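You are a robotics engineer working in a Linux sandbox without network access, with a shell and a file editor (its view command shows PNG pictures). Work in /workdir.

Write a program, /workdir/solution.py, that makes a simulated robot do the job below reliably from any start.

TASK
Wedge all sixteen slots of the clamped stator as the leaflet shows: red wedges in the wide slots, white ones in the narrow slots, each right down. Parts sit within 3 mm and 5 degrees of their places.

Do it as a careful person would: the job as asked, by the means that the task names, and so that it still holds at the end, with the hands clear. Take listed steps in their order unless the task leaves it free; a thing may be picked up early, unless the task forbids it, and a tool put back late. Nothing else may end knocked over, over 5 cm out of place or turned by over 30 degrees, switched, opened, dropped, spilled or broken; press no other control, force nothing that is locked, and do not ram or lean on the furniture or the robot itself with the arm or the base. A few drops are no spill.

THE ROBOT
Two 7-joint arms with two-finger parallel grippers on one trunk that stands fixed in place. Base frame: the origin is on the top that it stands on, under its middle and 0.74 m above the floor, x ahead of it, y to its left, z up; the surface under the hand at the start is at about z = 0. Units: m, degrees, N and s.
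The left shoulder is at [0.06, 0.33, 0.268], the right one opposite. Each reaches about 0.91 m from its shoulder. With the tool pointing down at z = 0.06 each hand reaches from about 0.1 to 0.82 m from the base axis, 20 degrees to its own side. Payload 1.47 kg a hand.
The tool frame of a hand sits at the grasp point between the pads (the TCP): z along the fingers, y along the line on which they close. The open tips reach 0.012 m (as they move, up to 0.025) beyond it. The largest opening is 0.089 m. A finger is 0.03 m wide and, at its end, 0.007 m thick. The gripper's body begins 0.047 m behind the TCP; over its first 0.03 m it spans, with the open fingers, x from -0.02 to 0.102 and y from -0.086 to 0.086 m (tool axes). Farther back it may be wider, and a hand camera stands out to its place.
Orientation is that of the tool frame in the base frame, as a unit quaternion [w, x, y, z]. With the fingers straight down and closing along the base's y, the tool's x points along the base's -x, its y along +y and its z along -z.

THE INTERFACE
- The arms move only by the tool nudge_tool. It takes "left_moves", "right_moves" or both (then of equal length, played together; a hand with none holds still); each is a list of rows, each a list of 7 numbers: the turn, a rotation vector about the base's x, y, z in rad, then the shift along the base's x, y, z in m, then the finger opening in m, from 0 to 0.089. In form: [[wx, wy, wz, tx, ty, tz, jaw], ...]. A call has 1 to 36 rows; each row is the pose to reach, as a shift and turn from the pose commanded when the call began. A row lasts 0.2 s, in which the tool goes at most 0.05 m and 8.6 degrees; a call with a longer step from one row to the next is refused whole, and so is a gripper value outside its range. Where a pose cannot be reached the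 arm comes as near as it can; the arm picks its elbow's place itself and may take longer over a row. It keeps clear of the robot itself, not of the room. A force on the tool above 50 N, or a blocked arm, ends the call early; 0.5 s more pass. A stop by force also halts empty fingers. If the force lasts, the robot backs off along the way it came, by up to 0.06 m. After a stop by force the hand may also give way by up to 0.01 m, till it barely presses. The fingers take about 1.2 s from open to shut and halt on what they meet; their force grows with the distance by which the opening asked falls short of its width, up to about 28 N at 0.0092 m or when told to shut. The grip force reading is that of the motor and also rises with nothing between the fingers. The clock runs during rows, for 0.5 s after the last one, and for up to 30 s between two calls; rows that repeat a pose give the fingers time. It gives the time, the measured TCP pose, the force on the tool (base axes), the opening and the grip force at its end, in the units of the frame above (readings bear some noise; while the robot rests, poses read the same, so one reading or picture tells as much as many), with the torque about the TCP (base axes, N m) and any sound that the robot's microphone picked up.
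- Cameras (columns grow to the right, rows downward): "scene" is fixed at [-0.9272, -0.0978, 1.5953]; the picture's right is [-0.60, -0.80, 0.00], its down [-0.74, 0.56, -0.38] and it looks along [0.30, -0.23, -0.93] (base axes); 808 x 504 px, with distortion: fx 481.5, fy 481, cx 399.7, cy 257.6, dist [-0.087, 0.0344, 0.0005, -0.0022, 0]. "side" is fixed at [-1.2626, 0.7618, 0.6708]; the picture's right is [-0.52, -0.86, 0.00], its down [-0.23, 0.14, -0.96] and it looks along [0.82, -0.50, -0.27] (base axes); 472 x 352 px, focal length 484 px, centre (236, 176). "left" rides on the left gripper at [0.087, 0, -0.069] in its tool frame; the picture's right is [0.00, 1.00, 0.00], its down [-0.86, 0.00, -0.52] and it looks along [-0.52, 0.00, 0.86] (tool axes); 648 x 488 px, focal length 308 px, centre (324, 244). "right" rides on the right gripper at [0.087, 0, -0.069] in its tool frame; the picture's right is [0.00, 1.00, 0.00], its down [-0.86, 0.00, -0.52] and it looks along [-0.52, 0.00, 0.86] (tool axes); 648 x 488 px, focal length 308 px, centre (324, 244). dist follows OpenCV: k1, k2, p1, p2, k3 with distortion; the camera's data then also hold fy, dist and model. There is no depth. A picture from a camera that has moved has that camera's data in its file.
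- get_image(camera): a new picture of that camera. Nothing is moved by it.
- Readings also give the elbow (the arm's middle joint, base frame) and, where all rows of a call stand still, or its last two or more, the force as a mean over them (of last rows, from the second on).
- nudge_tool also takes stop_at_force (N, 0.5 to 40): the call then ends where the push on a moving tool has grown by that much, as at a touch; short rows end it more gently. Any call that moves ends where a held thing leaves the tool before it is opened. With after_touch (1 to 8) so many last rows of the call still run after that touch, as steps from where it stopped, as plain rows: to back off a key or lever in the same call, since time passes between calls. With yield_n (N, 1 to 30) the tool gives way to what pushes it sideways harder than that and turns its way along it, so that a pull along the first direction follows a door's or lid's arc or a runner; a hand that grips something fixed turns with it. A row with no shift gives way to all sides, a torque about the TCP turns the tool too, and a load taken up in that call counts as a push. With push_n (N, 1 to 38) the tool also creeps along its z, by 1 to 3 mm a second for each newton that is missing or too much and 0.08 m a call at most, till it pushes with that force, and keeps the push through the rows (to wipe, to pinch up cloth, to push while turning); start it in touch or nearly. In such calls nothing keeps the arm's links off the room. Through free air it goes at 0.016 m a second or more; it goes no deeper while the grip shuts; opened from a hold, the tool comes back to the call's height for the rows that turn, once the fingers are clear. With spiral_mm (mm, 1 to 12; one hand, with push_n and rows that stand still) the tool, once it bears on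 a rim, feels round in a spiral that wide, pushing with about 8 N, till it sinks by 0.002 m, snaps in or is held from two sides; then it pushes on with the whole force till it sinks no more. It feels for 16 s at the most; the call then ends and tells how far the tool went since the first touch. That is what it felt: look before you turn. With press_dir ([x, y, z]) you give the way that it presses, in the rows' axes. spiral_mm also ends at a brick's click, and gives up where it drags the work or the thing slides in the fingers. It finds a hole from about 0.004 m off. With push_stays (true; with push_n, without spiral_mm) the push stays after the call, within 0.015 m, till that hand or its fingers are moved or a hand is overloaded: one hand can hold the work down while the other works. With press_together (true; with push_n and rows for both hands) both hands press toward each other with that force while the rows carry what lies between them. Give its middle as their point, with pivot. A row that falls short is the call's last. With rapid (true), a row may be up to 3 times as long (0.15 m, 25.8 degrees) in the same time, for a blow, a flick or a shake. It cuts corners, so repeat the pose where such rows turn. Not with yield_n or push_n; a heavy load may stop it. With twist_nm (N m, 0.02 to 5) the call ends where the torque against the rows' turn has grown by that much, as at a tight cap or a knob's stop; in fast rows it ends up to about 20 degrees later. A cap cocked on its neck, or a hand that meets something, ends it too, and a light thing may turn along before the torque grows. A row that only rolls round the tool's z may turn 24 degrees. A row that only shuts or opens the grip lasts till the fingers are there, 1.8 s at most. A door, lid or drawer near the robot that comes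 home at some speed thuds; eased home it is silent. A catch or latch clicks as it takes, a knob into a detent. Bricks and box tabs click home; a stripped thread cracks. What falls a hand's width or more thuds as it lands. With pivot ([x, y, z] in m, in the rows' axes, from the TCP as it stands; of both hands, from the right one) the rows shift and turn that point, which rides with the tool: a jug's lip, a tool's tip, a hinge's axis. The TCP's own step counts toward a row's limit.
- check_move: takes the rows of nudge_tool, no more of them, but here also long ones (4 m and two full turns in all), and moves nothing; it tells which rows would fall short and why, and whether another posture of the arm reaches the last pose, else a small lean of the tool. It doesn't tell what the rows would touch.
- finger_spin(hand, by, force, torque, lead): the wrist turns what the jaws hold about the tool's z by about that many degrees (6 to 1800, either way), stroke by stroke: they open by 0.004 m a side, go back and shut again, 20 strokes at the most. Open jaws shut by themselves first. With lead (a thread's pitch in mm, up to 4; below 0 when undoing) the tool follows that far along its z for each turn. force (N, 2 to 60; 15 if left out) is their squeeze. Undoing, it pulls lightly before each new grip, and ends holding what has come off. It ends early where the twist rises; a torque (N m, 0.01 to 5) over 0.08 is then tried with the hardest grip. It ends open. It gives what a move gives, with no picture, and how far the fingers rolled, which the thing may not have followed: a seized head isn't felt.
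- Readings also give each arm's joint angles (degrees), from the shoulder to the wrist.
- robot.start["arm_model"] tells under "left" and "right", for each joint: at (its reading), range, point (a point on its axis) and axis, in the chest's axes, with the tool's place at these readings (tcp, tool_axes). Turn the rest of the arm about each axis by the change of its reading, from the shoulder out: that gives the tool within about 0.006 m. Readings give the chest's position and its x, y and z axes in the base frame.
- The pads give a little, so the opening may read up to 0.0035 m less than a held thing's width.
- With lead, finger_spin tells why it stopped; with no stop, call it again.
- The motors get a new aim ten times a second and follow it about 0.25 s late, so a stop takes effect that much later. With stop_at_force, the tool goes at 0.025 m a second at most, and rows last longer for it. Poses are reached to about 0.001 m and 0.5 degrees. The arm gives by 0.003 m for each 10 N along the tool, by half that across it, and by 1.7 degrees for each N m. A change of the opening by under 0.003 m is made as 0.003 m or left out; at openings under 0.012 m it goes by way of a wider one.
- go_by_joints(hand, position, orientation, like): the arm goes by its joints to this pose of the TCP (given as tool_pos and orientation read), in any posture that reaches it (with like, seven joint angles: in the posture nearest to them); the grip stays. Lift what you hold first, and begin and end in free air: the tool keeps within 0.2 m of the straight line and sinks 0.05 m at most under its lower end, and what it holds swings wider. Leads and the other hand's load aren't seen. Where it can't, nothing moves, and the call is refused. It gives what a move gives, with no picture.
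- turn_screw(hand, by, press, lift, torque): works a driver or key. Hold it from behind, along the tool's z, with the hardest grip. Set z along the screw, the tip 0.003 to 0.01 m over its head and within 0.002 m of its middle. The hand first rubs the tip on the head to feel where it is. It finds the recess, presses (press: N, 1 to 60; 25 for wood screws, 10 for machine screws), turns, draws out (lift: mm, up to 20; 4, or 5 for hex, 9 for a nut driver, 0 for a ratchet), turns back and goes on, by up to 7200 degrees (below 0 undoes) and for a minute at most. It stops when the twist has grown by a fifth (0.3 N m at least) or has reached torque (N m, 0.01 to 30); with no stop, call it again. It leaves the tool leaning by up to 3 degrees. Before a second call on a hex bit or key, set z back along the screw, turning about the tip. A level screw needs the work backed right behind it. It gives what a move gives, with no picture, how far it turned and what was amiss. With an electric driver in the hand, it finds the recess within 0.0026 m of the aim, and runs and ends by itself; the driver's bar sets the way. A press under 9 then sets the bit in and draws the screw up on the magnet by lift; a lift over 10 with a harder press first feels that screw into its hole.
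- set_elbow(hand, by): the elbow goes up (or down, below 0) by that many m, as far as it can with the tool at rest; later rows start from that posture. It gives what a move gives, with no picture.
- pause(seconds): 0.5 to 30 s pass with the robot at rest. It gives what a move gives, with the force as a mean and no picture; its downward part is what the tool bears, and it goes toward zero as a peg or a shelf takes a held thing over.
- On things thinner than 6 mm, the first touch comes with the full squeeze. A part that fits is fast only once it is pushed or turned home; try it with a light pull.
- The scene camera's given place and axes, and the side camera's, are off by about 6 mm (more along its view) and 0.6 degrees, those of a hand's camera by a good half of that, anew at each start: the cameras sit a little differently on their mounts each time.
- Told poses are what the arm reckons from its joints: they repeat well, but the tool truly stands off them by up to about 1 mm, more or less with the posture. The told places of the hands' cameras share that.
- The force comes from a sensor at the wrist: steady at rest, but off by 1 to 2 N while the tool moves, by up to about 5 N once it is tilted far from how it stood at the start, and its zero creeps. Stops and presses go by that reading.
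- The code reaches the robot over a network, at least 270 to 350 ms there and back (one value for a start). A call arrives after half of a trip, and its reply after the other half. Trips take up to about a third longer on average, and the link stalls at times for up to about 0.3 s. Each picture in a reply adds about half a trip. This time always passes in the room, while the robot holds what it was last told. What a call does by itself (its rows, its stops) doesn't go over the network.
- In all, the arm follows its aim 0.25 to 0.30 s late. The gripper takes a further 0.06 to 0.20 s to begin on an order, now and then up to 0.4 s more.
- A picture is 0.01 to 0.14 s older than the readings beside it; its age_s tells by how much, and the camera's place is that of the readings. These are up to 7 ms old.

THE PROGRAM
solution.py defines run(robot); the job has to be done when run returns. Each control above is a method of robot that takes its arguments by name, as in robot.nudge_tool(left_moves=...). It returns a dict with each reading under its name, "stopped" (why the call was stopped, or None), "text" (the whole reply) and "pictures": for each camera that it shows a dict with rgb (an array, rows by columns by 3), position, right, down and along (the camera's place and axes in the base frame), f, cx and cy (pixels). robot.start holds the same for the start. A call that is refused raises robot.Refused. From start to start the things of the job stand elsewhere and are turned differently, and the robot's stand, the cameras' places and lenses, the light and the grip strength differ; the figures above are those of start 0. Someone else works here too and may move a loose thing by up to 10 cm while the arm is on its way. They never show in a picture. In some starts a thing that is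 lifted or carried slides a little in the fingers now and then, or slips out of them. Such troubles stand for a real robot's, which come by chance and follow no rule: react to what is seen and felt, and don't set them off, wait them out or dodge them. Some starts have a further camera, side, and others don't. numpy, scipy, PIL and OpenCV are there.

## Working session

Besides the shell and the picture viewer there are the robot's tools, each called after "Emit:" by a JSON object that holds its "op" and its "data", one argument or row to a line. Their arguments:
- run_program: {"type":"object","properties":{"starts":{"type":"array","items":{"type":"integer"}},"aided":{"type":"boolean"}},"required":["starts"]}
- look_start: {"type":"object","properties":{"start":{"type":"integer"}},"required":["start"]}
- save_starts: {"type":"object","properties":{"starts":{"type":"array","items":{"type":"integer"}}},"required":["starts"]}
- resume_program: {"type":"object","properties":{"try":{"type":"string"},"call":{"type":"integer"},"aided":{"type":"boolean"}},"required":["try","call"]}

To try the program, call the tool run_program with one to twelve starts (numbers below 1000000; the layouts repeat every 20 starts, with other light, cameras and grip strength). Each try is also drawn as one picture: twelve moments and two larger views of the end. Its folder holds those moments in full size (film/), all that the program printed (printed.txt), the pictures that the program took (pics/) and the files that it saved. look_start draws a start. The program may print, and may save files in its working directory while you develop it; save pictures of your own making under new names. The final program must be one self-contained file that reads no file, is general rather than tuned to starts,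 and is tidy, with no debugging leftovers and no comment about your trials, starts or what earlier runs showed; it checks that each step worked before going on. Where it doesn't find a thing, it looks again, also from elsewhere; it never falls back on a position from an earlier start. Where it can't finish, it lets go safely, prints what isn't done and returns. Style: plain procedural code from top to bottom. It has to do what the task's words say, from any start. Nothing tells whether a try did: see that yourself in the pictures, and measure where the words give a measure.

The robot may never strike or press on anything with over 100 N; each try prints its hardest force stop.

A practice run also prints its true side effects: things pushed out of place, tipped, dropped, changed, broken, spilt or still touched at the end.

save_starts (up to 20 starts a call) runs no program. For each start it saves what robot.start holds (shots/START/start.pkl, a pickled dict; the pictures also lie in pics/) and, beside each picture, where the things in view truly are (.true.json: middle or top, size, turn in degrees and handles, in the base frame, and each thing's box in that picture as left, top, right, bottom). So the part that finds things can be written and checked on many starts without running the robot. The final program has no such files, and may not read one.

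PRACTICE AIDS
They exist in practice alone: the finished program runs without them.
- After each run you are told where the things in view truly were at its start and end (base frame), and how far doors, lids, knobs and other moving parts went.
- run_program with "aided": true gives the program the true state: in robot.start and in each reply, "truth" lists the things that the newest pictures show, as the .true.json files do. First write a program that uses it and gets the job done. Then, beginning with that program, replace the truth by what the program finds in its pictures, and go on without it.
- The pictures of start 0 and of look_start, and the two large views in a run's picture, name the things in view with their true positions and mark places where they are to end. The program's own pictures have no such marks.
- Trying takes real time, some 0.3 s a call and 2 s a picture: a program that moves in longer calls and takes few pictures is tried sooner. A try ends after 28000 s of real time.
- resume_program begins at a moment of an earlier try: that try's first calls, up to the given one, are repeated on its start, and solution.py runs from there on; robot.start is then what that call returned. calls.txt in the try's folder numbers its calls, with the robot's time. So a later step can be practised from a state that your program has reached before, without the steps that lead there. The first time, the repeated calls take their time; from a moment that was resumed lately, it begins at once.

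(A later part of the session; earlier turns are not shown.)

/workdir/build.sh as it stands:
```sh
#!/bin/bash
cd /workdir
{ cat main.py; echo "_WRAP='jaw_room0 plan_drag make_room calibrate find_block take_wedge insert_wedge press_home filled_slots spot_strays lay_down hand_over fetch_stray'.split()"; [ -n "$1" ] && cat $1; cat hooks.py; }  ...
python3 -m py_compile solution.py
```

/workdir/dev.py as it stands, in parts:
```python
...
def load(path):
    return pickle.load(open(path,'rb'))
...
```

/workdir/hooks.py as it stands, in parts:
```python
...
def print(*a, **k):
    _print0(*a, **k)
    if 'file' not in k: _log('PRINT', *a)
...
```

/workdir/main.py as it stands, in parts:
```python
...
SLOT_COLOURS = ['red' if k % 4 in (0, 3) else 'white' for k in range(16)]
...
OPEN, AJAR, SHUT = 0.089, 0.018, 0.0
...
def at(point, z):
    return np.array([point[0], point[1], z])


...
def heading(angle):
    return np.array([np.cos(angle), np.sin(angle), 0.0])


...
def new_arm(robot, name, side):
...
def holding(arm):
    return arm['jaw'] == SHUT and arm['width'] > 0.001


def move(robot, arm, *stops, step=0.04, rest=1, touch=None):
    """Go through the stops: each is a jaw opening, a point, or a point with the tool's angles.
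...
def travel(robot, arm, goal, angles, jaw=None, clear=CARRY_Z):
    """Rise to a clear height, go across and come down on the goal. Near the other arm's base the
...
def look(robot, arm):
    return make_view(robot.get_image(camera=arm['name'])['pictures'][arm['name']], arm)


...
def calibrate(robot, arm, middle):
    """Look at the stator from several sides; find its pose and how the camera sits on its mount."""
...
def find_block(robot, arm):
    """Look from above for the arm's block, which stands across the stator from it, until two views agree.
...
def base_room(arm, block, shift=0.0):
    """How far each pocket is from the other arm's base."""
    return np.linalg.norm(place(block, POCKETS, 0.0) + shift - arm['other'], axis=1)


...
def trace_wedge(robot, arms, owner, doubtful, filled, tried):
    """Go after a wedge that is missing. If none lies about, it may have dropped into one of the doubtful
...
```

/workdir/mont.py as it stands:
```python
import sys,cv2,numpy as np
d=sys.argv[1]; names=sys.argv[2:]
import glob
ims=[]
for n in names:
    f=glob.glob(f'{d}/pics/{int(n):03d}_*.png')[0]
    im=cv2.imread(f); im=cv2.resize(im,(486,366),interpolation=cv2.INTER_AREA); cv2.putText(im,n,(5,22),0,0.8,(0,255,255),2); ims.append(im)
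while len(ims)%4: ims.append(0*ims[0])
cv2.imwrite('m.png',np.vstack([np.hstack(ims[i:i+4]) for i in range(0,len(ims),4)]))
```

Emit:
{"op": "run_program", "data": {
  "starts": [110,111,112,113,114,115,116,117,118,119],
  "aided": false
}}

```text
start 110: the program ran to its end; ended at 724 s after 272 calls; force stops 0; side effects: none; picture: runs/032_start110/film.png
truly, at the start (base frame, m): wide wedge middle [0.268, 0.13, 0.026], turned -108.0 degrees; wide wedge middle [0.257, 0.093, 0.026], turned -108.0 degrees; narrow wedge middle [0.231, -0.288, 0.026], turned -75.0 degrees; narrow wedge middle [0.241, -0.325, 0.026], turned -75.0 degrees; wide wedge middle [0.302, 0.119, 0.026], turned -108.0 degrees; wide wedge middle [0.291, 0.083, 0.026], turned -108.0 degrees; narrow wedge middle [0.266, -0.279, 0.026], turned -75.0 degrees; narrow wedge middle [0.276, -0.316, 0.026], turned -75.0 degrees; wide wedge middle [0.337, 0.108, 0.026], turned -108.0 degrees; wide wedge middle [0.325, 0.072, 0.026], turned -108.0 degrees; narrow wedge middle [0.301, -0.27, 0.026], turned -75.0 degrees; narrow wedge middle [0.311, -0.306, 0.026], turned -75.0 degrees; wide wedge middle [0.371, 0.097, 0.026], turned -108.0 degrees; wide wedge middle [0.36, 0.061, 0.026], turned -108.0 degrees; narrow wedge middle [0.335, -0.26, 0.026], turned -75.0 degrees; narrow wedge middle [0.345, -0.297, 0.026], turned -75.0 degrees
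truly, at the end (base frame, m): wide wedge middle [0.362, -0.097, 0.052], turned -101.0 degrees; wide wedge middle [0.332, -0.126, 0.052], turned 11.0 degrees; narrow wedge middle [0.356, -0.111, 0.052], turned -124.0 degrees; narrow wedge middle [0.346, -0.121, 0.052], turned -146.0 degrees; wide wedge middle [0.318, -0.126, 0.052], turned -11.0 degrees; wide wedge middle [0.289, -0.097, 0.052], turned -79.0 degrees; narrow wedge middle [0.304, -0.121, 0.052], turned -34.0 degrees; narrow wedge middle [0.294, -0.111, 0.052], turned -56.0 degrees; wide wedge middle [0.289, -0.083, 0.052], turned -101.0 degrees; wide wedge middle [0.318, -0.054, 0.052], turned 11.0 degrees; narrow wedge middle [0.294, -0.069, 0.052], turned -124.0 degrees; narrow wedge middle [0.304, -0.059, 0.052], turned -147.0 degrees; wide wedge middle [0.333, -0.053, 0.052], turned -11.0 degrees; wide wedge middle [0.362, -0.083, 0.052], turned -79.0 degrees; narrow wedge middle [0.346, -0.059, 0.052], turned -34.0 degrees; narrow wedge middle [0.356, -0.069, 0.052], turned -56.0 degrees
All eight red wedges are in and down.
All eight white wedges are in and down.

start 111: the program ran to its end; ended at 980 s after 367 calls; force stops 0; side effects: none; picture: runs/032_start111/film.png
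truly, at the start (base frame, m): wide wedge middle [0.207, 0.263, 0.026], turned -71.0 degrees; wide wedge middle [0.219, 0.227, 0.026], turned -71.0 degrees; wide wedge middle [0.241, 0.275, 0.026], turned -71.0 degrees; wide wedge middle [0.254, 0.239, 0.026], turned -71.0 degrees; stator leaflet middle [0.525, 0.002, 0.133], turned -85.0 degrees; spinner nut middle [0.302, 0.372, 0.012], turned -90.0 degrees; small thumb nut middle [0.245, 0.387, 0.007], turned -90.0 degrees; drive collar middle [0.298, 0.43, 0.005], turned -90.0 degrees; motor rotor middle [0.275, 0.505, 0.065], turned -90.0 degrees; small thumb nut middle [0.245, 0.435, 0.007], turned -90.0 degrees; wide wedge block middle [0.196, 0.239, 0.009], turned -71.0 degrees; fan impeller middle [0.402, 0.465, 0.011], turned -90.0 degrees; rotor block middle [0.275, 0.505, 0.013], turned -90.0 degrees; narrow wedge block middle [0.272, -0.11, 0.009], turned -101.0 degrees
truly, at the end (base frame, m): wide wedge middle [0.318, 0.024, 0.052], turned 169.0 degrees; wide wedge middle [0.332, 0.024, 0.052], turned 11.0 degrees; narrow wedge middle [0.304, 0.029, 0.052], turned -34.0 degrees; narrow wedge middle [0.356, 0.04, 0.052], turned -124.0 degrees; wide wedge middle [0.361, 0.053, 0.052], turned 79.0 degrees; wide wedge middle [0.289, 0.053, 0.052], turned -79.0 degrees; narrow wedge middle [0.294, 0.081, 0.052], turned -124.0 degrees; narrow wedge middle [0.346, 0.029, 0.052], turned -146.0 degrees; wide wedge middle [0.289, 0.068, 0.052], turned -101.0 degrees; wide wedge middle [0.318, 0.097, 0.052], turned 11.0 degrees; narrow wedge middle [0.346, 0.091, 0.052], turned -34.0 degrees; narrow wedge middle [0.294, 0.04, 0.052], turned -56.0 degrees; wide wedge middle [0.332, 0.097, 0.052], turned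 -11.0 degrees; wide wedge middle [0.362, 0.067, 0.052], turned -79.0 degrees; narrow wedge middle [0.356, 0.081, 0.052], turned -56.0 degrees; narrow wedge middle [0.304, 0.091, 0.052], turned -146.0 degrees
All eight red wedges are in and down.
All eight white wedges are in and down.

start 112: the program ran to its end; ended at 698 s after 272 calls; force stops 0; side effects: none; picture: runs/032_start112/film.png
truly, at the start (base frame, m): wide wedge middle [0.274, 0.219, 0.026], turned -76.0 degrees; wide wedge middle [0.284, 0.182, 0.026], turned -76.0 degrees; wide wedge middle [0.309, 0.227, 0.026], turned -76.0 degrees; wide wedge middle [0.319, 0.19, 0.026], turned -76.0 degrees; narrow wedge middle [0.243, -0.162, 0.026], turned -85.0 degrees; wide wedge middle [0.344, 0.236, 0.026], turned -76.0 degrees; wide wedge middle [0.353, 0.199, 0.026], turned -76.0 degrees; narrow wedge middle [0.279, -0.159, 0.026], turned -85.0 degrees; narrow wedge middle [0.283, -0.197, 0.026], turned -85.0 degrees; wide wedge middle [0.379, 0.245, 0.026], turned -76.0 degrees; wide wedge middle [0.388, 0.208, 0.026], turned -76.0 degrees; narrow wedge middle [0.315, -0.155, 0.026], turned -85.0 degrees; narrow wedge middle [0.319, -0.193, 0.026], turned -85.0 degrees; stator leaflet middle [0.558, 0.016, 0.133], turned -97.0 degrees; narrow wedge block middle [0.263, -0.179, 0.009], turned -85.0 degrees; wide wedge block middle [0.331, 0.213, 0.009], turned -76.0 degrees
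truly, at the end (base frame, m): wide wedge middle [0.362, 0.003, 0.052], turned -101.0 degrees; wide wedge middle [0.332, -0.026, 0.052], turned 11.0 degrees; narrow wedge middle [0.346, -0.021, 0.052], turned -147.0 degrees; narrow wedge middle [0.356, -0.01, 0.052], turned -124.0 degrees; wide wedge middle [0.318, -0.026, 0.052], turned -11.0 degrees; wide wedge middle [0.289, 0.003, 0.052], turned -79.0 degrees; narrow wedge middle [0.294, -0.01, 0.052], turned -56.0 degrees; narrow wedge middle [0.304, -0.021, 0.052], turned -34.0 degrees; wide wedge middle [0.289, 0.017, 0.052], turned -101.0 degrees; wide wedge middle [0.318, 0.047, 0.052], turned 11.0 degrees; narrow wedge middle [0.304, 0.041, 0.052], turned -146.0 degrees; narrow wedge middle [0.294, 0.031, 0.052], turned -124.0 degrees; wide wedge middle [0.332, 0.047, 0.052], turned -11.0 degrees; wide wedge middle [0.361, 0.018, 0.052], turned -79.0 degrees; narrow wedge middle [0.356, 0.031, 0.052], turned -56.0 degrees; narrow wedge middle [0.346, 0.041, 0.052], turned -34.0 degrees
All eight red wedges are in and down.
All eight white wedges are in and down.

start 113: the program ran to its end; ended at 741 s after 288 calls; force stops 0; side effects: none; picture: runs/032_start113/film.png
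truly, at the start (base frame, m): wide wedge middle [0.261, 0.222, 0.026], turned -71.0 degrees; wide wedge middle [0.273, 0.186, 0.026], turned -71.0 degrees; narrow wedge middle [0.228, -0.181, 0.026], turned -65.0 degrees; wide wedge middle [0.295, 0.234, 0.026], turned -71.0 degrees; wide wedge middle [0.307, 0.198, 0.026], turned -71.0 degrees; narrow wedge middle [0.26, -0.166, 0.026], turned -65.0 degrees; narrow wedge middle [0.277, -0.2, 0.026], turned -65.0 degrees; wide wedge middle [0.329, 0.245, 0.026], turned -71.0 degrees; wide wedge middle [0.341, 0.209, 0.026], turned -71.0 degrees; narrow wedge middle [0.293, -0.151, 0.026], turned -65.0 degrees; narrow wedge middle [0.309, -0.185, 0.026], turned -65.0 degrees; wide wedge middle [0.363, 0.257, 0.026], turned -71.0 degrees; wide wedge middle [0.375, 0.221, 0.026], turned -71.0 degrees; narrow wedge middle [0.326, -0.135, 0.026], turned -65.0 degrees; narrow wedge middle [0.342, -0.17, 0.026], turned -65.0 degrees; stator leaflet middle [0.596, -0.06, 0.133], turned -84.0 degrees
truly, at the end (base frame, m): wide wedge middle [0.361, 0.003, 0.052], turned -101.0 degrees; wide wedge middle [0.318, -0.026, 0.052], turned -11.0 degrees; narrow wedge middle [0.346, -0.021, 0.052], turned -146.0 degrees; narrow wedge middle [0.356, -0.011, 0.052], turned -124.0 degrees; wide wedge middle [0.332, -0.026, 0.052], turned 11.0 degrees; wide wedge middle [0.289, 0.003, 0.052], turned -79.0 degrees; narrow wedge middle [0.294, -0.011, 0.052], turned -56.0 degrees; narrow wedge middle [0.304, -0.021, 0.052], turned -34.0 degrees; wide wedge middle [0.289, 0.017, 0.052], turned -101.0 degrees; wide wedge middle [0.318, 0.047, 0.052], turned 11.0 degrees; narrow wedge middle [0.304, 0.041, 0.052], turned -146.0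 degrees; narrow wedge middle [0.294, 0.031, 0.052], turned -124.0 degrees; wide wedge middle [0.332, 0.047, 0.052], turned -11.0 degrees; wide wedge middle [0.362, 0.017, 0.052], turned -79.0 degrees; narrow wedge middle [0.356, 0.031, 0.052], turned -56.0 degrees; narrow wedge middle [0.346, 0.041, 0.052], turned -34.0 degrees
All eight red wedges are in and down.
All eight white wedges are in and down.

start 114: the program ran to its end; ended at 994 s after 373 calls; force stops 0; side effects: none; picture: runs/032_start114/film.png
truly, at the start (base frame, m): wide wedge middle [0.163, 0.264, 0.026], turned -103.0 degrees; wide wedge middle [0.154, 0.227, 0.026], turned -103.0 degrees; narrow wedge middle [0.183, -0.225, 0.026], turned -94.0 degrees; wide wedge middle [0.198, 0.256, 0.026], turned -103.0 degrees; wide wedge middle [0.189, 0.219, 0.026], turned -103.0 degrees; narrow wedge middle [0.219, -0.227, 0.026], turned -94.0 degrees; wide wedge middle [0.233, 0.248, 0.026], turned -103.0 degrees; wide wedge middle [0.225, 0.211, 0.026], turned -103.0 degrees; narrow wedge middle [0.257, -0.192, 0.026], turned -94.0 degrees; narrow wedge middle [0.255, -0.23, 0.026], turned -94.0 degrees; wide wedge middle [0.268, 0.24, 0.026], turned -103.0 degrees; wide wedge middle [0.26, 0.203, 0.026], turned -103.0 degrees; narrow wedge middle [0.293, -0.195, 0.026], turned -94.0 degrees; narrow wedge middle [0.291, -0.232, 0.026], turned -94.0 degrees; stator leaflet middle [0.468, 0.043, 0.133], turned -97.0 degrees; fan impeller middle [0.302, 0.415, 0.011], turned -90.0 degrees
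truly, at the end (base frame, m): wide wedge middle [0.262, 0.003, 0.052], turned -101.0 degrees; wide wedge middle [0.232, -0.026, 0.052], turned 11.0 degrees; narrow wedge middle [0.204, -0.021, 0.052], turned -34.0 degrees; narrow wedge middle [0.246, -0.021, 0.052], turned 34.0 degrees; wide wedge middle [0.217, -0.026, 0.052], turned -11.0 degrees; wide wedge middle [0.188, 0.003, 0.052], turned -79.0 degrees; narrow wedge middle [0.194, -0.011, 0.052], turned -56.0 degrees; narrow wedge middle [0.256, -0.011, 0.052], turned -124.0 degrees; wide wedge middle [0.189, 0.017, 0.052], turned -101.0 degrees; wide wedge middle [0.218, 0.047, 0.052], turned 11.0 degrees; narrow wedge middle [0.205, 0.041, 0.052], turned -146.0 degrees; narrow wedge middle [0.194, 0.031, 0.052], turned -124.0 degrees; wide wedge middle [0.232, 0.047, 0.052], turned -11.0 degrees; wide wedge middle [0.262, 0.017, 0.052], turned -79.0 degrees; narrow wedge middle [0.256, 0.031, 0.052], turned -56.0 degrees; narrow wedge middle [0.246, 0.041, 0.052], turned -34.0 degrees
All eight red wedges are in and down.
All eight white wedges are in and down.

start 115: the program ran to its end; ended at 707 s after 276 calls; force stops 0; side effects: none; picture: runs/032_start115/film.png
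truly, at the start (base frame, m): wide wedge middle [0.297, 0.238, 0.026], turned -74.0 degrees; wide wedge middle [0.308, 0.202, 0.026], turned -74.0 degrees; wide wedge middle [0.332, 0.248, 0.026], turned -74.0 degrees; wide wedge middle [0.342, 0.212, 0.026], turned -74.0 degrees; wide wedge middle [0.366, 0.258, 0.026], turned -74.0 degrees; wide wedge middle [0.377, 0.222, 0.026], turned -74.0 degrees; wide wedge middle [0.401, 0.268, 0.026], turned -74.0 degrees; wide wedge middle [0.411, 0.232, 0.026], turned -74.0 degrees; wide wedge block middle [0.354, 0.235, 0.009], turned -74.0 degrees; stator leaflet middle [0.562, 0.114, 0.133], turned -86.0 degrees; spinner nut middle [0.302, 0.372, 0.012], turned -90.0 degrees; small thumb nut middle [0.245, 0.387, 0.007], turned -90.0 degrees; narrow wedge block middle [0.243, -0.137, 0.009], turned -106.0 degrees; drive collar middle [0.298, 0.43, 0.005], turned -90.0 degrees; fan impeller middle [0.402, 0.465, 0.011], turned -90.0 degrees; small thumb nut middle [0.245, 0.435, 0.007], turned -90.0 degrees
truly, at the end (base frame, m): wide wedge middle [0.361, 0.053, 0.052], turned -101.0 degrees; wide wedge middle [0.332, 0.023, 0.052], turned 11.0 degrees; narrow wedge middle [0.294, 0.039, 0.052], turned -56.0 degrees; narrow wedge middle [0.356, 0.039, 0.052], turned -124.0 degrees; wide wedge middle [0.317, 0.023, 0.052], turned -11.0 degrees; wide wedge middle [0.289, 0.053, 0.052], turned -79.0 degrees; narrow wedge middle [0.294, 0.081, 0.052], turned -124.0 degrees; narrow wedge middle [0.346, 0.029, 0.052], turned -146.0 degrees; wide wedge middle [0.289, 0.067, 0.052], turned -101.0 degrees; wide wedge middle [0.318, 0.096, 0.052], turned 11.0 degrees; narrow wedge middle [0.346, 0.091, 0.052], turned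 -34.0 degrees; narrow wedge middle [0.304, 0.029, 0.052], turned -34.0 degrees; wide wedge middle [0.332, 0.097, 0.052], turned -11.0 degrees; wide wedge middle [0.361, 0.067, 0.052], turned -79.0 degrees; narrow wedge middle [0.356, 0.081, 0.052], turned -56.0 degrees; narrow wedge middle [0.305, 0.091, 0.052], turned -146.0 degrees
All eight red wedges are in and down.
All eight white wedges are in and down.

start 116: the program ran to its end; ended at 721 s after 274 calls; force stops 0; side effects: none; picture: runs/032_start116/film.png
truly, at the start (base frame, m): wide wedge middle [0.263, 0.214, 0.026], turned -91.0 degrees; wide wedge middle [0.263, 0.176, 0.026], turned -91.0 degrees; wide wedge middle [0.299, 0.213, 0.026], turned -91.0 degrees; wide wedge middle [0.299, 0.175, 0.026], turned -91.0 degrees; narrow wedge middle [0.26, -0.138, 0.026], turned -86.0 degrees; narrow wedge middle [0.263, -0.176, 0.026], turned -86.0 degrees; stator leaflet middle [0.544, 0.063, 0.133], turned -101.0 degrees; wide wedge block middle [0.245, 0.195, 0.009], turned -91.0 degrees; spinner nut middle [0.302, 0.322, 0.012], turned -90.0 degrees; fan impeller middle [0.402, 0.415, 0.011], turned -90.0 degrees; small thumb nut middle [0.245, 0.337, 0.007], turned -90.0 degrees; drive collar middle [0.298, 0.38, 0.005], turned -90.0 degrees; small thumb nut middle [0.245, 0.385, 0.007], turned -90.0 degrees; motor rotor middle [0.275, 0.455, 0.065], turned -90.0 degrees; rotor block middle [0.275, 0.455, 0.013], turned -90.0 degrees; narrow wedge block middle [0.208, -0.161, 0.009], turned -86.0 degrees
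truly, at the end (base frame, m): wide wedge middle [0.361, 0.003, 0.052], turned -101.0 degrees; wide wedge middle [0.332, -0.026, 0.052], turned 11.0 degrees; narrow wedge middle [0.304, -0.021, 0.052], turned -34.0 degrees; narrow wedge middle [0.356, -0.011, 0.052], turned 56.0 degrees; wide wedge middle [0.318, -0.026, 0.052], turned -11.0 degrees; wide wedge middle [0.289, 0.003, 0.052], turned -79.0 degrees; narrow wedge middle [0.294, 0.031, 0.052], turned -123.0 degrees; narrow wedge middle [0.346, -0.021, 0.052], turned -146.0 degrees; wide wedge middle [0.289, 0.017, 0.052], turned -101.0 degrees; wide wedge middle [0.318, 0.046, 0.052], turned 11.0 degrees; narrow wedge middle [0.304, 0.041, 0.052], turned -146.0 degrees; narrow wedge middle [0.294, -0.011, 0.052], turned -56.0 degrees; wide wedge middle [0.332, 0.046, 0.052], turned -11.0 degrees; wide wedge middle [0.361, 0.017, 0.052], turned -79.0 degrees; narrow wedge middle [0.356, 0.031, 0.052], turned -56.0 degrees; narrow wedge middle [0.346, 0.041, 0.052], turned -34.0 degrees
All eight red wedges are in and down.
All eight white wedges are in and down.

start 117: the program ran to its end; ended at 2756 s after 1079 calls; force stops 0; side effects: none; picture: runs/032_start117/film.png
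truly, at the start (base frame, m): narrow wedge middle [0.337, -0.1, 0.026], turned -113.0 degrees; narrow wedge middle [0.323, -0.135, 0.026], turned -113.0 degrees; narrow wedge middle [0.371, -0.114, 0.026], turned -113.0 degrees; narrow wedge middle [0.356, -0.149, 0.026], turned -113.0 degrees; wide wedge middle [0.241, 0.234, 0.026], turned -60.0 degrees; wide wedge middle [0.26, 0.201, 0.026], turned -60.0 degrees; narrow wedge middle [0.404, -0.128, 0.026], turned -113.0 degrees; narrow wedge middle [0.389, -0.163, 0.026], turned -113.0 degrees; wide wedge middle [0.272, 0.252, 0.026], turned -60.0 degrees; wide wedge middle [0.291, 0.219, 0.026], turned -60.0 degrees; narrow wedge middle [0.437, -0.142, 0.026], turned -113.0 degrees; narrow wedge middle [0.423, -0.177, 0.026], turned -113.0 degrees; stator leaflet middle [0.585, 0.053, 0.133], turned -88.0 degrees; wide wedge block middle [0.235, 0.208, 0.009], turned -60.0 degrees; spinner nut middle [0.302, 0.372, 0.012], turned -90.0 degrees; narrow wedge block middle [0.38, -0.138, 0.009], turned -113.0 degrees
truly, at the end (base frame, m): wide wedge middle [0.288, 0.053, 0.052], turned 100.0 degrees; wide wedge middle [0.318, 0.024, 0.052], turned -11.0 degrees; narrow wedge middle [0.304, 0.029, 0.052], turned -34.0 degrees; narrow wedge middle [0.356, 0.039, 0.052], turned -124.0 degrees; wide wedge middle [0.288, 0.067, 0.052], turned -101.0 degrees; narrow wedge middle [0.294, 0.081, 0.052], turned -124.0 degrees; narrow wedge middle [0.346, 0.029, 0.052], turned -146.0 degrees; wide wedge middle [0.333, 0.023, 0.052], turned 12.0 degrees; wide wedge middle [0.332, 0.097, 0.052], turned -11.0 degrees; narrow wedge middle [0.346, 0.091, 0.052], turned -34.0 degrees; narrow wedge middle [0.294, 0.039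, 0.052], turned -56.0 degrees; wide wedge middle [0.318, 0.097, 0.052], turned 11.0 degrees; wide wedge middle [0.362, 0.068, 0.052], turned -79.0 degrees; narrow wedge middle [0.356, 0.081, 0.052], turned -56.0 degrees; narrow wedge middle [0.305, 0.091, 0.052], turned -146.0 degrees
Not done: 1 of the red wedges.
All eight white wedges are in and down.

start 118: the program ran to its end; ended at 1932 s after 714 calls; force stops 0; side effects: none; picture: runs/032_start118/film.png
truly, at the start (base frame, m): wide wedge middle [0.336, 0.095, 0.026], turned -82.0 degrees; narrow wedge middle [0.357, -0.276, 0.026], turned -115.0 degrees; narrow wedge middle [0.341, -0.31, 0.026], turned -115.0 degrees; stator leaflet middle [0.576, -0.129, 0.133], turned -96.0 degrees; wide wedge block middle [0.28, 0.106, 0.009], turned -82.0 degrees; spinner nut middle [0.302, 0.222, 0.012], turned -90.0 degrees; new gear middle [0.42, -0.915, 0.03], turned -90.0 degrees; gear block middle [0.42, -0.915, 0.009], turned -90.0 degrees; fan impeller middle [0.402, 0.315, 0.011], turned -90.0 degrees; small thumb nut middle [0.245, 0.237, 0.007], turned -90.0 degrees; drive collar middle [0.298, 0.28, 0.005], turned -90.0 degrees; narrow wedge block middle [0.3, -0.27, 0.009], turned -115.0 degrees; small thumb nut middle [0.245, 0.285, 0.007], turned -90.0 degrees
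truly, at the end (base frame, m): wide wedge middle [0.289, -0.097, 0.052], turned -79.0 degrees; wide wedge middle [0.332, -0.126, 0.052], turned 11.0 degrees; narrow wedge middle [0.304, -0.121, 0.052], turned -34.0 degrees; narrow wedge middle [0.356, -0.111, 0.052], turned -124.0 degrees; wide wedge middle [0.362, -0.097, 0.052], turned -101.0 degrees; wide wedge middle [0.289, -0.083, 0.052], turned -101.0 degrees; narrow wedge middle [0.294, -0.111, 0.052], turned -56.0 degrees; narrow wedge middle [0.346, -0.121, 0.052], turned -146.0 degrees; wide wedge middle [0.317, -0.126, 0.052], turned -11.0 degrees; wide wedge middle [0.332, -0.054, 0.052], turned -11.0 degrees; narrow wedge middle [0.304, -0.059, 0.052], turned -146.0 degrees; narrow wedge middle [0.294, -0.069, 0.052], turned -124.0 degrees; wide wedge middle [0.318, -0.054, 0.052], turned 11.0 degrees; wide wedge middle [0.362, -0.082, 0.052], turned -79.0 degrees; narrow wedge middle [0.356, -0.069, 0.052], turned -56.0 degrees; narrow wedge middle [0.346, -0.059, 0.052], turned -34.0 degrees
All eight red wedges are in and down.
All eight white wedges are in and down.

start 119: the program ran to its end; ended at 704 s after 273 calls; force stops 0; side effects: none; picture: runs/032_start119/film.png
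truly, at the start (base frame, m): wide wedge middle [0.259, 0.138, 0.026], turned -91.0 degrees; wide wedge middle [0.258, 0.1, 0.026], turned -91.0 degrees; wide wedge middle [0.295, 0.137, 0.026], turned -91.0 degrees; narrow wedge middle [0.257, -0.204, 0.026], turned -87.0 degrees; narrow wedge middle [0.259, -0.242, 0.026], turned -87.0 degrees; wide wedge middle [0.331, 0.136, 0.026], turned -91.0 degrees; wide wedge middle [0.33, 0.098, 0.026], turned -91.0 degrees; narrow wedge middle [0.293, -0.202, 0.026], turned -87.0 degrees; narrow wedge middle [0.295, -0.24, 0.026], turned -87.0 degrees; stator leaflet middle [0.512, -0.036, 0.133], turned -77.0 degrees; narrow wedge block middle [0.24, -0.224, 0.009], turned -87.0 degrees; wide wedge block middle [0.276, 0.119, 0.009], turned -91.0 degrees; spinner nut middle [0.252, 0.272, 0.012], turned -90.0 degrees; fan impeller middle [0.352, 0.365, 0.011], turned -90.0 degrees; drive collar middle [0.248, 0.33, 0.005], turned -90.0 degrees
truly, at the end (base frame, m): wide wedge middle [0.312, -0.047, 0.052], turned -101.0 degrees; wide wedge middle [0.268, -0.076, 0.052], turned -11.0 degrees; narrow wedge middle [0.296, -0.071, 0.052], turned -146.0 degrees; narrow wedge middle [0.306, -0.061, 0.052], turned -124.0 degrees; wide wedge middle [0.282, -0.076, 0.052], turned 11.0 degrees; wide wedge middle [0.239, -0.047, 0.052], turned -79.0 degrees; narrow wedge middle [0.244, -0.061, 0.052], turned -56.0 degrees; narrow wedge middle [0.254, -0.071, 0.052], turned -34.0 degrees; wide wedge middle [0.239, -0.033, 0.052], turned -101.0 degrees; wide wedge middle [0.268, -0.003, 0.052], turned 11.0 degrees; narrow wedge middle [0.254, -0.009, 0.052], turned -146.0 degrees; narrow wedge middle [0.244, -0.019, 0.052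], turned -124.0 degrees; wide wedge middle [0.282, -0.003, 0.052], turned -11.0 degrees; wide wedge middle [0.311, -0.033, 0.052], turned -79.0 degrees; narrow wedge middle [0.306, -0.019, 0.052], turned -56.0 degrees; narrow wedge middle [0.296, -0.009, 0.052], turned -34.0 degrees
All eight red wedges are in and down.
All eight white wedges are in and down.
```

```bash
cd /workdir; cat > seq.py <<'E'
import sys,glob,json,numpy as np
from scipy.spatial.transform import Rotation
d=sys.argv[1]
out=[]
for f in sorted(glob.glob(d+'/pics/*.json'),key=lambda f:int(f.split('/')[-1].split('_')[0])):
    n,c=f.split('/')[-1][:-5].split('_')[:2]
    if int(n)==0: continue
    j=json.load(open(f)); z=j['position'][2]
    k='P' if abs(z-0.169)<0.003 else 'I' if abs(z-0.215)<0.006 else 'L' if abs(z-0.249)<0.003 else 'F' if abs(z-0.253)<0.002 else 'o'
    out.append((int(n),c[0],k))
s='';last=None
for n,c,k in out:
    if (c,k)!=last or k!='L': s+=f' {n}{c}{k}'
    else: s+='.'
    last=(c,k)
print(s)
E
mv seq.py sq_.py; python3 sq_.py runs/032_start117; cat runs/032_start117/printed.txt
```

```text
 7lo 10ro 15lF 17lI 20lo 22lF 25lI 27lo 30lo 32lo 42rF 44ro 47ro 49rF 52ro 54ro 57ro 59ro 63rP 70rI 77rP 83rI 90rP 96rP 102rI 108rP 114rI 120rP 127rP 133rP 139rF 141rL....... 185lI 200rP 205rI 217rP 223rP 229rP 235rF 238rL....................... 289rF 292rL....................... 343rF 345rL....................... 395rP 401rI 406rF 408rL....................... 459rF 461rL....................... 511rF 513rL....................... 563rF 565rL....................... 614rF 616rL....................... 666rF 668rL....................... 717rF 720rL....................... 769rF 771rL....................... 820rF 822rL....................... 871rF 873rL....................... 922rF 924rL.......................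 973rF 975rL....................... 1024rF 1035lP 1040lI 1045lP 1050lI 1055lP 1060lI 1065lP 1070lP 1075lI 1080lP 1086lI 1091lP 1096lI 1101lP 1106lI 1111lP 1116lI 1146lF
Not done: 1 of the red wedges.
All eight white wedges are in and down.
```

```bash
cd /workdir; ls runs/032_start117/pics | grep png | sed 's/_.*//' | awk '$1>216 && $1<292' | tr '\n' ' '; python3 mont.py runs/032_start117 217 223 235 238 240 242 244 246 248 251 253 255
```

```text
217 223 229 235 238 240 242 244 246 248 251 253 255 257 259 261 264 266 268 270 272 274 276 279 281 283 285 287 289 
```

View /workdir/m.png

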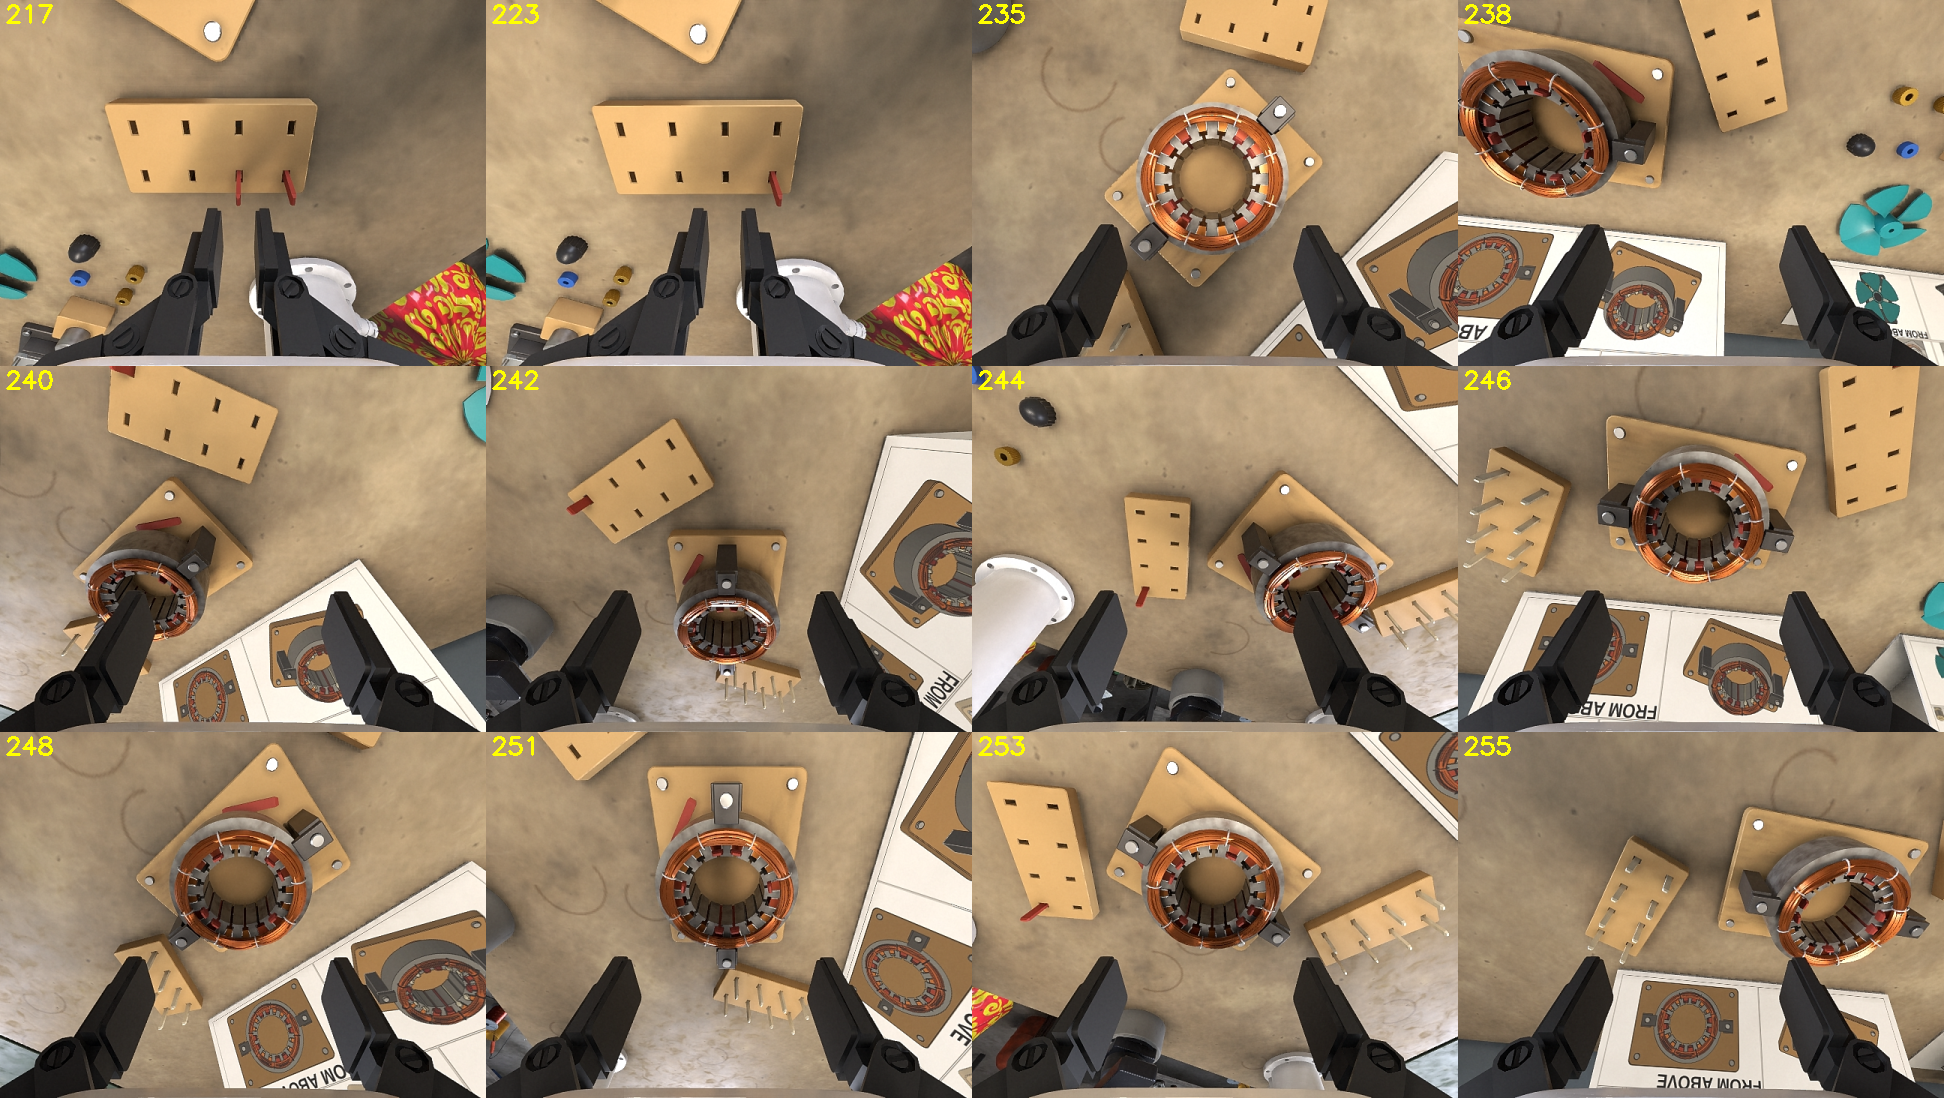

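```bash
cd /workdir; cat > callof.py <<'E'
import sys,glob
d=sys.argv[1]
pics=sorted({int(f.split('/')[-1].split('_')[0]) for f in glob.glob(d+'/pics/*.png')}-{0})
calls=[int(l.split()[0]) for l in open(d+'/calls.txt') if 'get_image' in l]
m=dict(zip(pics,calls)); print(len(pics),len(calls),[(p,m[int(p)]) for p in sys.argv[2:]])
E
python3 callof.py runs/032_start117 235 1024; python3 sq_.py runs/032_start118;  python3 sq_.py runs/032_start111;  python3 sq_.py runs/032_start114
cat > x11.py <<'E'
import pickle as _p
def _TEST(robot):
    s0 = _p.load(open('/workdir/shots/0/start.pkl', 'rb')) if 'arm_model' not in robot.start else None
    if s0: robot.start = dict(robot.start, arm_model=s0['arm_model'])
    r, l = new_arm(robot, 'right', -1), new_arm(robot, 'left', 1)
    l['parked'] = True
    calibrate(robot, r, np.array([0.325, 0.06, 0]))
    find_block(robot, r)
    l.update(stator=r['stator'], block=np.array([0.38, -0.138, np.radians(-113)]), colour='white')
    r['pockets'] = [min(r['pockets'], key=base_room(r, r['block']).item)]
    filled = {k for k in range(16) if SLOT_COLOURS[k] == 'red'}
    arms = [r, l]; tried = []
    _p.dump(arms, open('arms.pkl', 'wb'))
    for k in range(1):
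        trace_wedge(robot, arms, r, set(), filled, tried)
        if any(holding(a) for a in arms): break
E
./build.sh x11.py
```

```text
441 441 [('235', 196), ('1024', 956)]
 8ro 10lo 16lF 18lI 21lo 23lF 26lI 28lI 31lo 33lo 43rF 45ro 48ro 50rF 53ro 55ro 58ro 60ro 65rP 71rI 78rP 84rI 91rP 97rI 103rP 109rI 115rP 123rP 128rP 134rF 136rL....................... 202rF 204rL....... 245lI 263rP 269rI 275rP 280rI 286rP 291rI 322rF 333lP 338lI 344lP 349lI 354lP 360lI 367lP 372lI 378lP 384lP 389lP 395lF 397lL....... 419lF 421lL........... 451lF 453lL....................... 509lF 511lL....................... 571lP 576lI 582lP 587lI 594lP 599lI 604lF 606lL........... 641lF 643lL................... 694lF 696lL....... 736rI 774lF
 8ro 10lo 15lF 18lI 21lo 23lF 26lI 28lI 31lo 33lo 43rL 45ro 48ro 50rF 53ro 55ro 58ro 60ro 65rP 73rP 79rI 86rP 92rI 98rP 104rI 111rP 117rI 123rP 129rI 137rP 144rP 149rP 156rF 159rL................ 226lI 246rP 251rI 257rP 263rI 294rF 305lP 310lI 316lP 321lI 327lP 332lI 337lP 342lI 348lP 353lI 358lP 364lI 369lP 374lI 380lP 385lI 415lF
 8lo 10ro 16lF 18lI 21lo 23lF 26lI 28lI 31lo 33lo 36lo 46rF 48ro 51ro 53rF 56ro 58ro 61ro 63ro 68rP 76rP 82rI 89rP 95rI 101rP 107rI 114rP 120rI 126rP 131rI 137rP 143rI 149rP 155rI 161rP 167rI 199rF 211lP 216lI 222lP 227lI 233lP 238lI 244lP 249lI 254lP 260lI 265lP 271lI 276lP 283lP 288lP 293lF 295lL....................... 370rI 385lP 391lI 422lF
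```

Emit:
{"op": "resume_program", "data": {
  "try": "runs/032_start117",
  "call": 196,
  "aided": true
}}

```text
start 117: the program ran to its end; ended at 661 s after 65 calls; force stops 0; side effects: none; picture: runs/033_start117/film.png
truly, at the start (base frame, m): narrow wedge middle [0.337, -0.1, 0.026], turned -113.0 degrees; narrow wedge middle [0.323, -0.135, 0.026], turned -113.0 degrees; narrow wedge middle [0.371, -0.114, 0.026], turned -113.0 degrees; narrow wedge middle [0.356, -0.149, 0.026], turned -113.0 degrees; wide wedge middle [0.241, 0.234, 0.026], turned -60.0 degrees; wide wedge middle [0.26, 0.201, 0.026], turned -60.0 degrees; narrow wedge middle [0.404, -0.128, 0.026], turned -113.0 degrees; narrow wedge middle [0.389, -0.163, 0.026], turned -113.0 degrees; wide wedge middle [0.272, 0.252, 0.026], turned -60.0 degrees; wide wedge middle [0.291, 0.219, 0.026], turned -60.0 degrees; narrow wedge middle [0.437, -0.142, 0.026], turned -113.0 degrees; narrow wedge middle [0.423, -0.177, 0.026], turned -113.0 degrees; stator leaflet middle [0.585, 0.053, 0.133], turned -88.0 degrees; wide wedge block middle [0.235, 0.208, 0.009], turned -60.0 degrees; spinner nut middle [0.302, 0.372, 0.012], turned -90.0 degrees; narrow wedge block middle [0.38, -0.138, 0.009], turned -113.0 degrees
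truly, at the end (base frame, m): wide wedge middle [0.179, 0.198, 0.026], turned -60.0 degrees; wide wedge middle [0.318, 0.023, 0.052], turned -11.0 degrees; narrow wedge middle [0.337, -0.1, 0.026], turned -113.0 degrees; narrow wedge middle [0.323, -0.135, 0.026], turned -113.0 degrees; wide wedge middle [0.282, 0.107, 0.02], turned 152.0 degrees; wide wedge middle [0.288, 0.067, 0.052], turned -101.0 degrees; narrow wedge middle [0.371, -0.114, 0.026], turned -113.0 degrees; narrow wedge middle [0.356, -0.149, 0.026], turned -113.0 degrees; wide wedge middle [0.333, 0.023, 0.052], turned 12.0 degrees; wide wedge middle [0.333, 0.097, 0.052], turned -11.0 degrees; narrow wedge middle [0.404, -0.128, 0.026], turned -113.0 degrees; narrow wedge middle [0.389, -0.163, 0.026], turned -113.0 degrees; wide wedge middle [0.318, 0.097, 0.052], turned 11.0 degrees; wide wedge middle [0.362, 0.068, 0.052], turned -79.0 degrees; narrow wedge middle [0.437, -0.142, 0.026], turned -113.0 degrees; wide wedge block middle [0.235, 0.208, 0.009], turned -60.0 degrees
```

```bash
cd /workdir; grep -E "truth|spot|plan|pick_up<|drag<|make_room|fetch_stray ->|calibrated" runs/033_start117/log.txt | grep -v look_round | uniq | cut -c1-230; ls runs/033_start117; ls t*.py | tr '\n' ' '; python3 - <<'E'
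import pickle,glob
p=pickle.load(open(sorted(glob.glob('/workdir/runs/033_start117/v*.pkl'))[-1],'rb'))
import json
T=pickle.load(open('/workdir/runs/033_start117/truth.pkl','rb'))
print({t['name'] for t in T})
for t in T:
    if 'stator' in t['name'] or 'clamp' in t['name']: print(t)
E
python3 mont.py runs/032_start118 134 136 202 395 419 451 509 604 641 694 736 774
```

```text
      truth [('wide', [0.282, 0.107, 0.02], 152.0, 90)]
      calibrated [324.9169  60.5408  -0.0362  69.7814] [ 2.8899  0.5215 -5.1047  0.0729 -0.2009 -0.1559]
      truth [('wide', [0.282, 0.107, 0.02], 152.0, 90)]
       spot [(0.38, [0.281, 0.112, 0.027, -0.58, -0.76, 0.293])]
      truth [('wide', [0.282, 0.107, 0.02], 152.0, 90)]
       spot [(0.37, [0.28, 0.11, 0.029, -0.566, -0.723, 0.395])]
       spot [(0.36, [0.28, 0.111, 0.037, -0.439, -0.534, 0.722]), (0.35, [0.281, 0.112, 0.033, -0.524, -0.651, 0.549])]
      truth [('wide', [0.282, 0.107, 0.02], 152.0, 90)]
       spot [(0.5, [0.278, 0.108, 0.027, -0.594, -0.749, 0.293])]
      truth [('wide', [0.282, 0.107, 0.02], 152.0, 90)]
       spot [(0.48, [0.28, 0.111, 0.026, -0.586, -0.769, 0.255])]
      truth [('wide', [0.282, 0.107, 0.02], 152.0, 90)]
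       spot [(0.51, [0.28, 0.11, 0.027, -0.585, -0.749, 0.311]), (0.5, [0.279, 0.11, 0.027, -0.585, -0.749, 0.312])]
       plan_drag -> None
       make_room -> False
       fetch_stray -> None
arms.pkl
calls.txt
film
film.png
log.txt
pics
printed.txt
solution.py
truth.pkl
v0002.pkl
v0004.pkl
v0006.pkl
v0008.pkl
v0010.pkl
v0012.pkl
v0014.pkl
v0016.pkl
v0019.pkl
v0021.pkl
v0023.pkl
v0025.pkl
v0027.pkl
v0029.pkl
v0031.pkl
v0033.pkl
v0035.pkl
v0037.pkl
v0039.pkl
v0041.pkl
v0043.pkl
v0045.pkl
v0047.pkl
v0049.pkl
v0051.pkl
v0053.pkl
v0055.pkl
v0057.pkl
v0059.pkl
v0061.pkl
v0063.pkl
v0065.pkl
t1.py t10.py t11.py t12.py t13.py t14.py t15.py t16.py t17.py t18.py t19.py t2.py t20.py t21.py t22.py t23.py t24.py t25.py t26.py t27.py t28.py t29.py t3.py t30.py t31.py t32.py t33.py t34.py t35.py t36.py t4.py t5.py t6.py t7.py t8.py t9.py {'wide wedge block', 'narrow wedge', 'wide wedge'}
```

View /workdir/m.png

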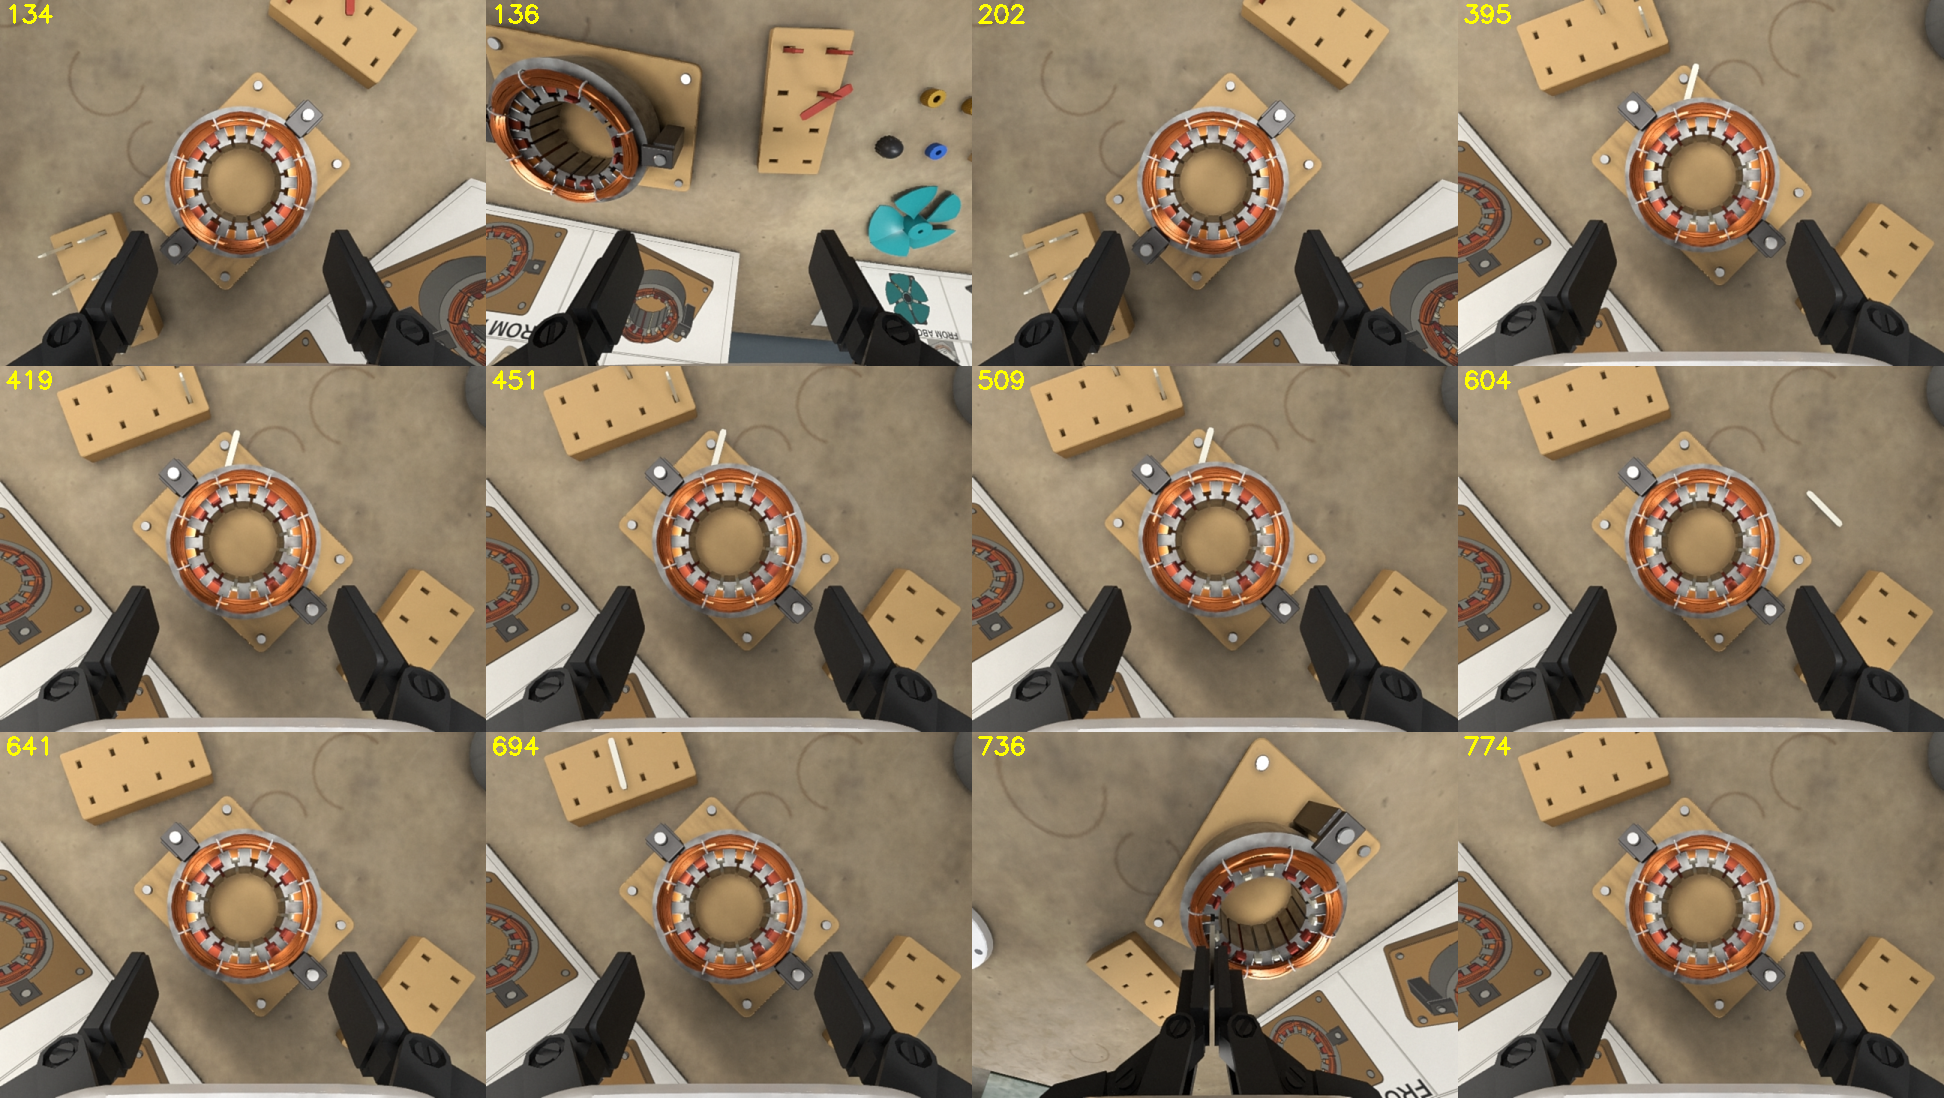

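```bash
cd /workdir; cat > x13.py <<'E'
import pickle as _p
def _TEST(robot):
    s0 = _p.load(open('/workdir/shots/0/start.pkl', 'rb')) if 'arm_model' not in robot.start else None
    if s0: robot.start = dict(robot.start, arm_model=s0['arm_model'])
    r0, l0 = _p.load(open('/workdir/runs/033_start117/arms.pkl', 'rb'))
    r = new_arm(robot, 'right', -1); r.update(mount=r0['mount'], stator=r0['stator'])
    for az, pitch, rad, z in ((215, -30, 0.10, 0.10), (215, -42, 0.11, 0.085), (150, -25, 0.10, 0.10)):
        yaw = np.radians(az - 180)
        try:
            travel(robot, r, at(r['stator'], z) - rad * heading(yaw), (yaw, np.radians(pitch), 0), OPEN)
        except Trouble as t: print(t)
        look(robot, r)
    move(robot, r, at(r['aim'], 0.2))
E
./build.sh x13.py
```

```text
(no output)
```

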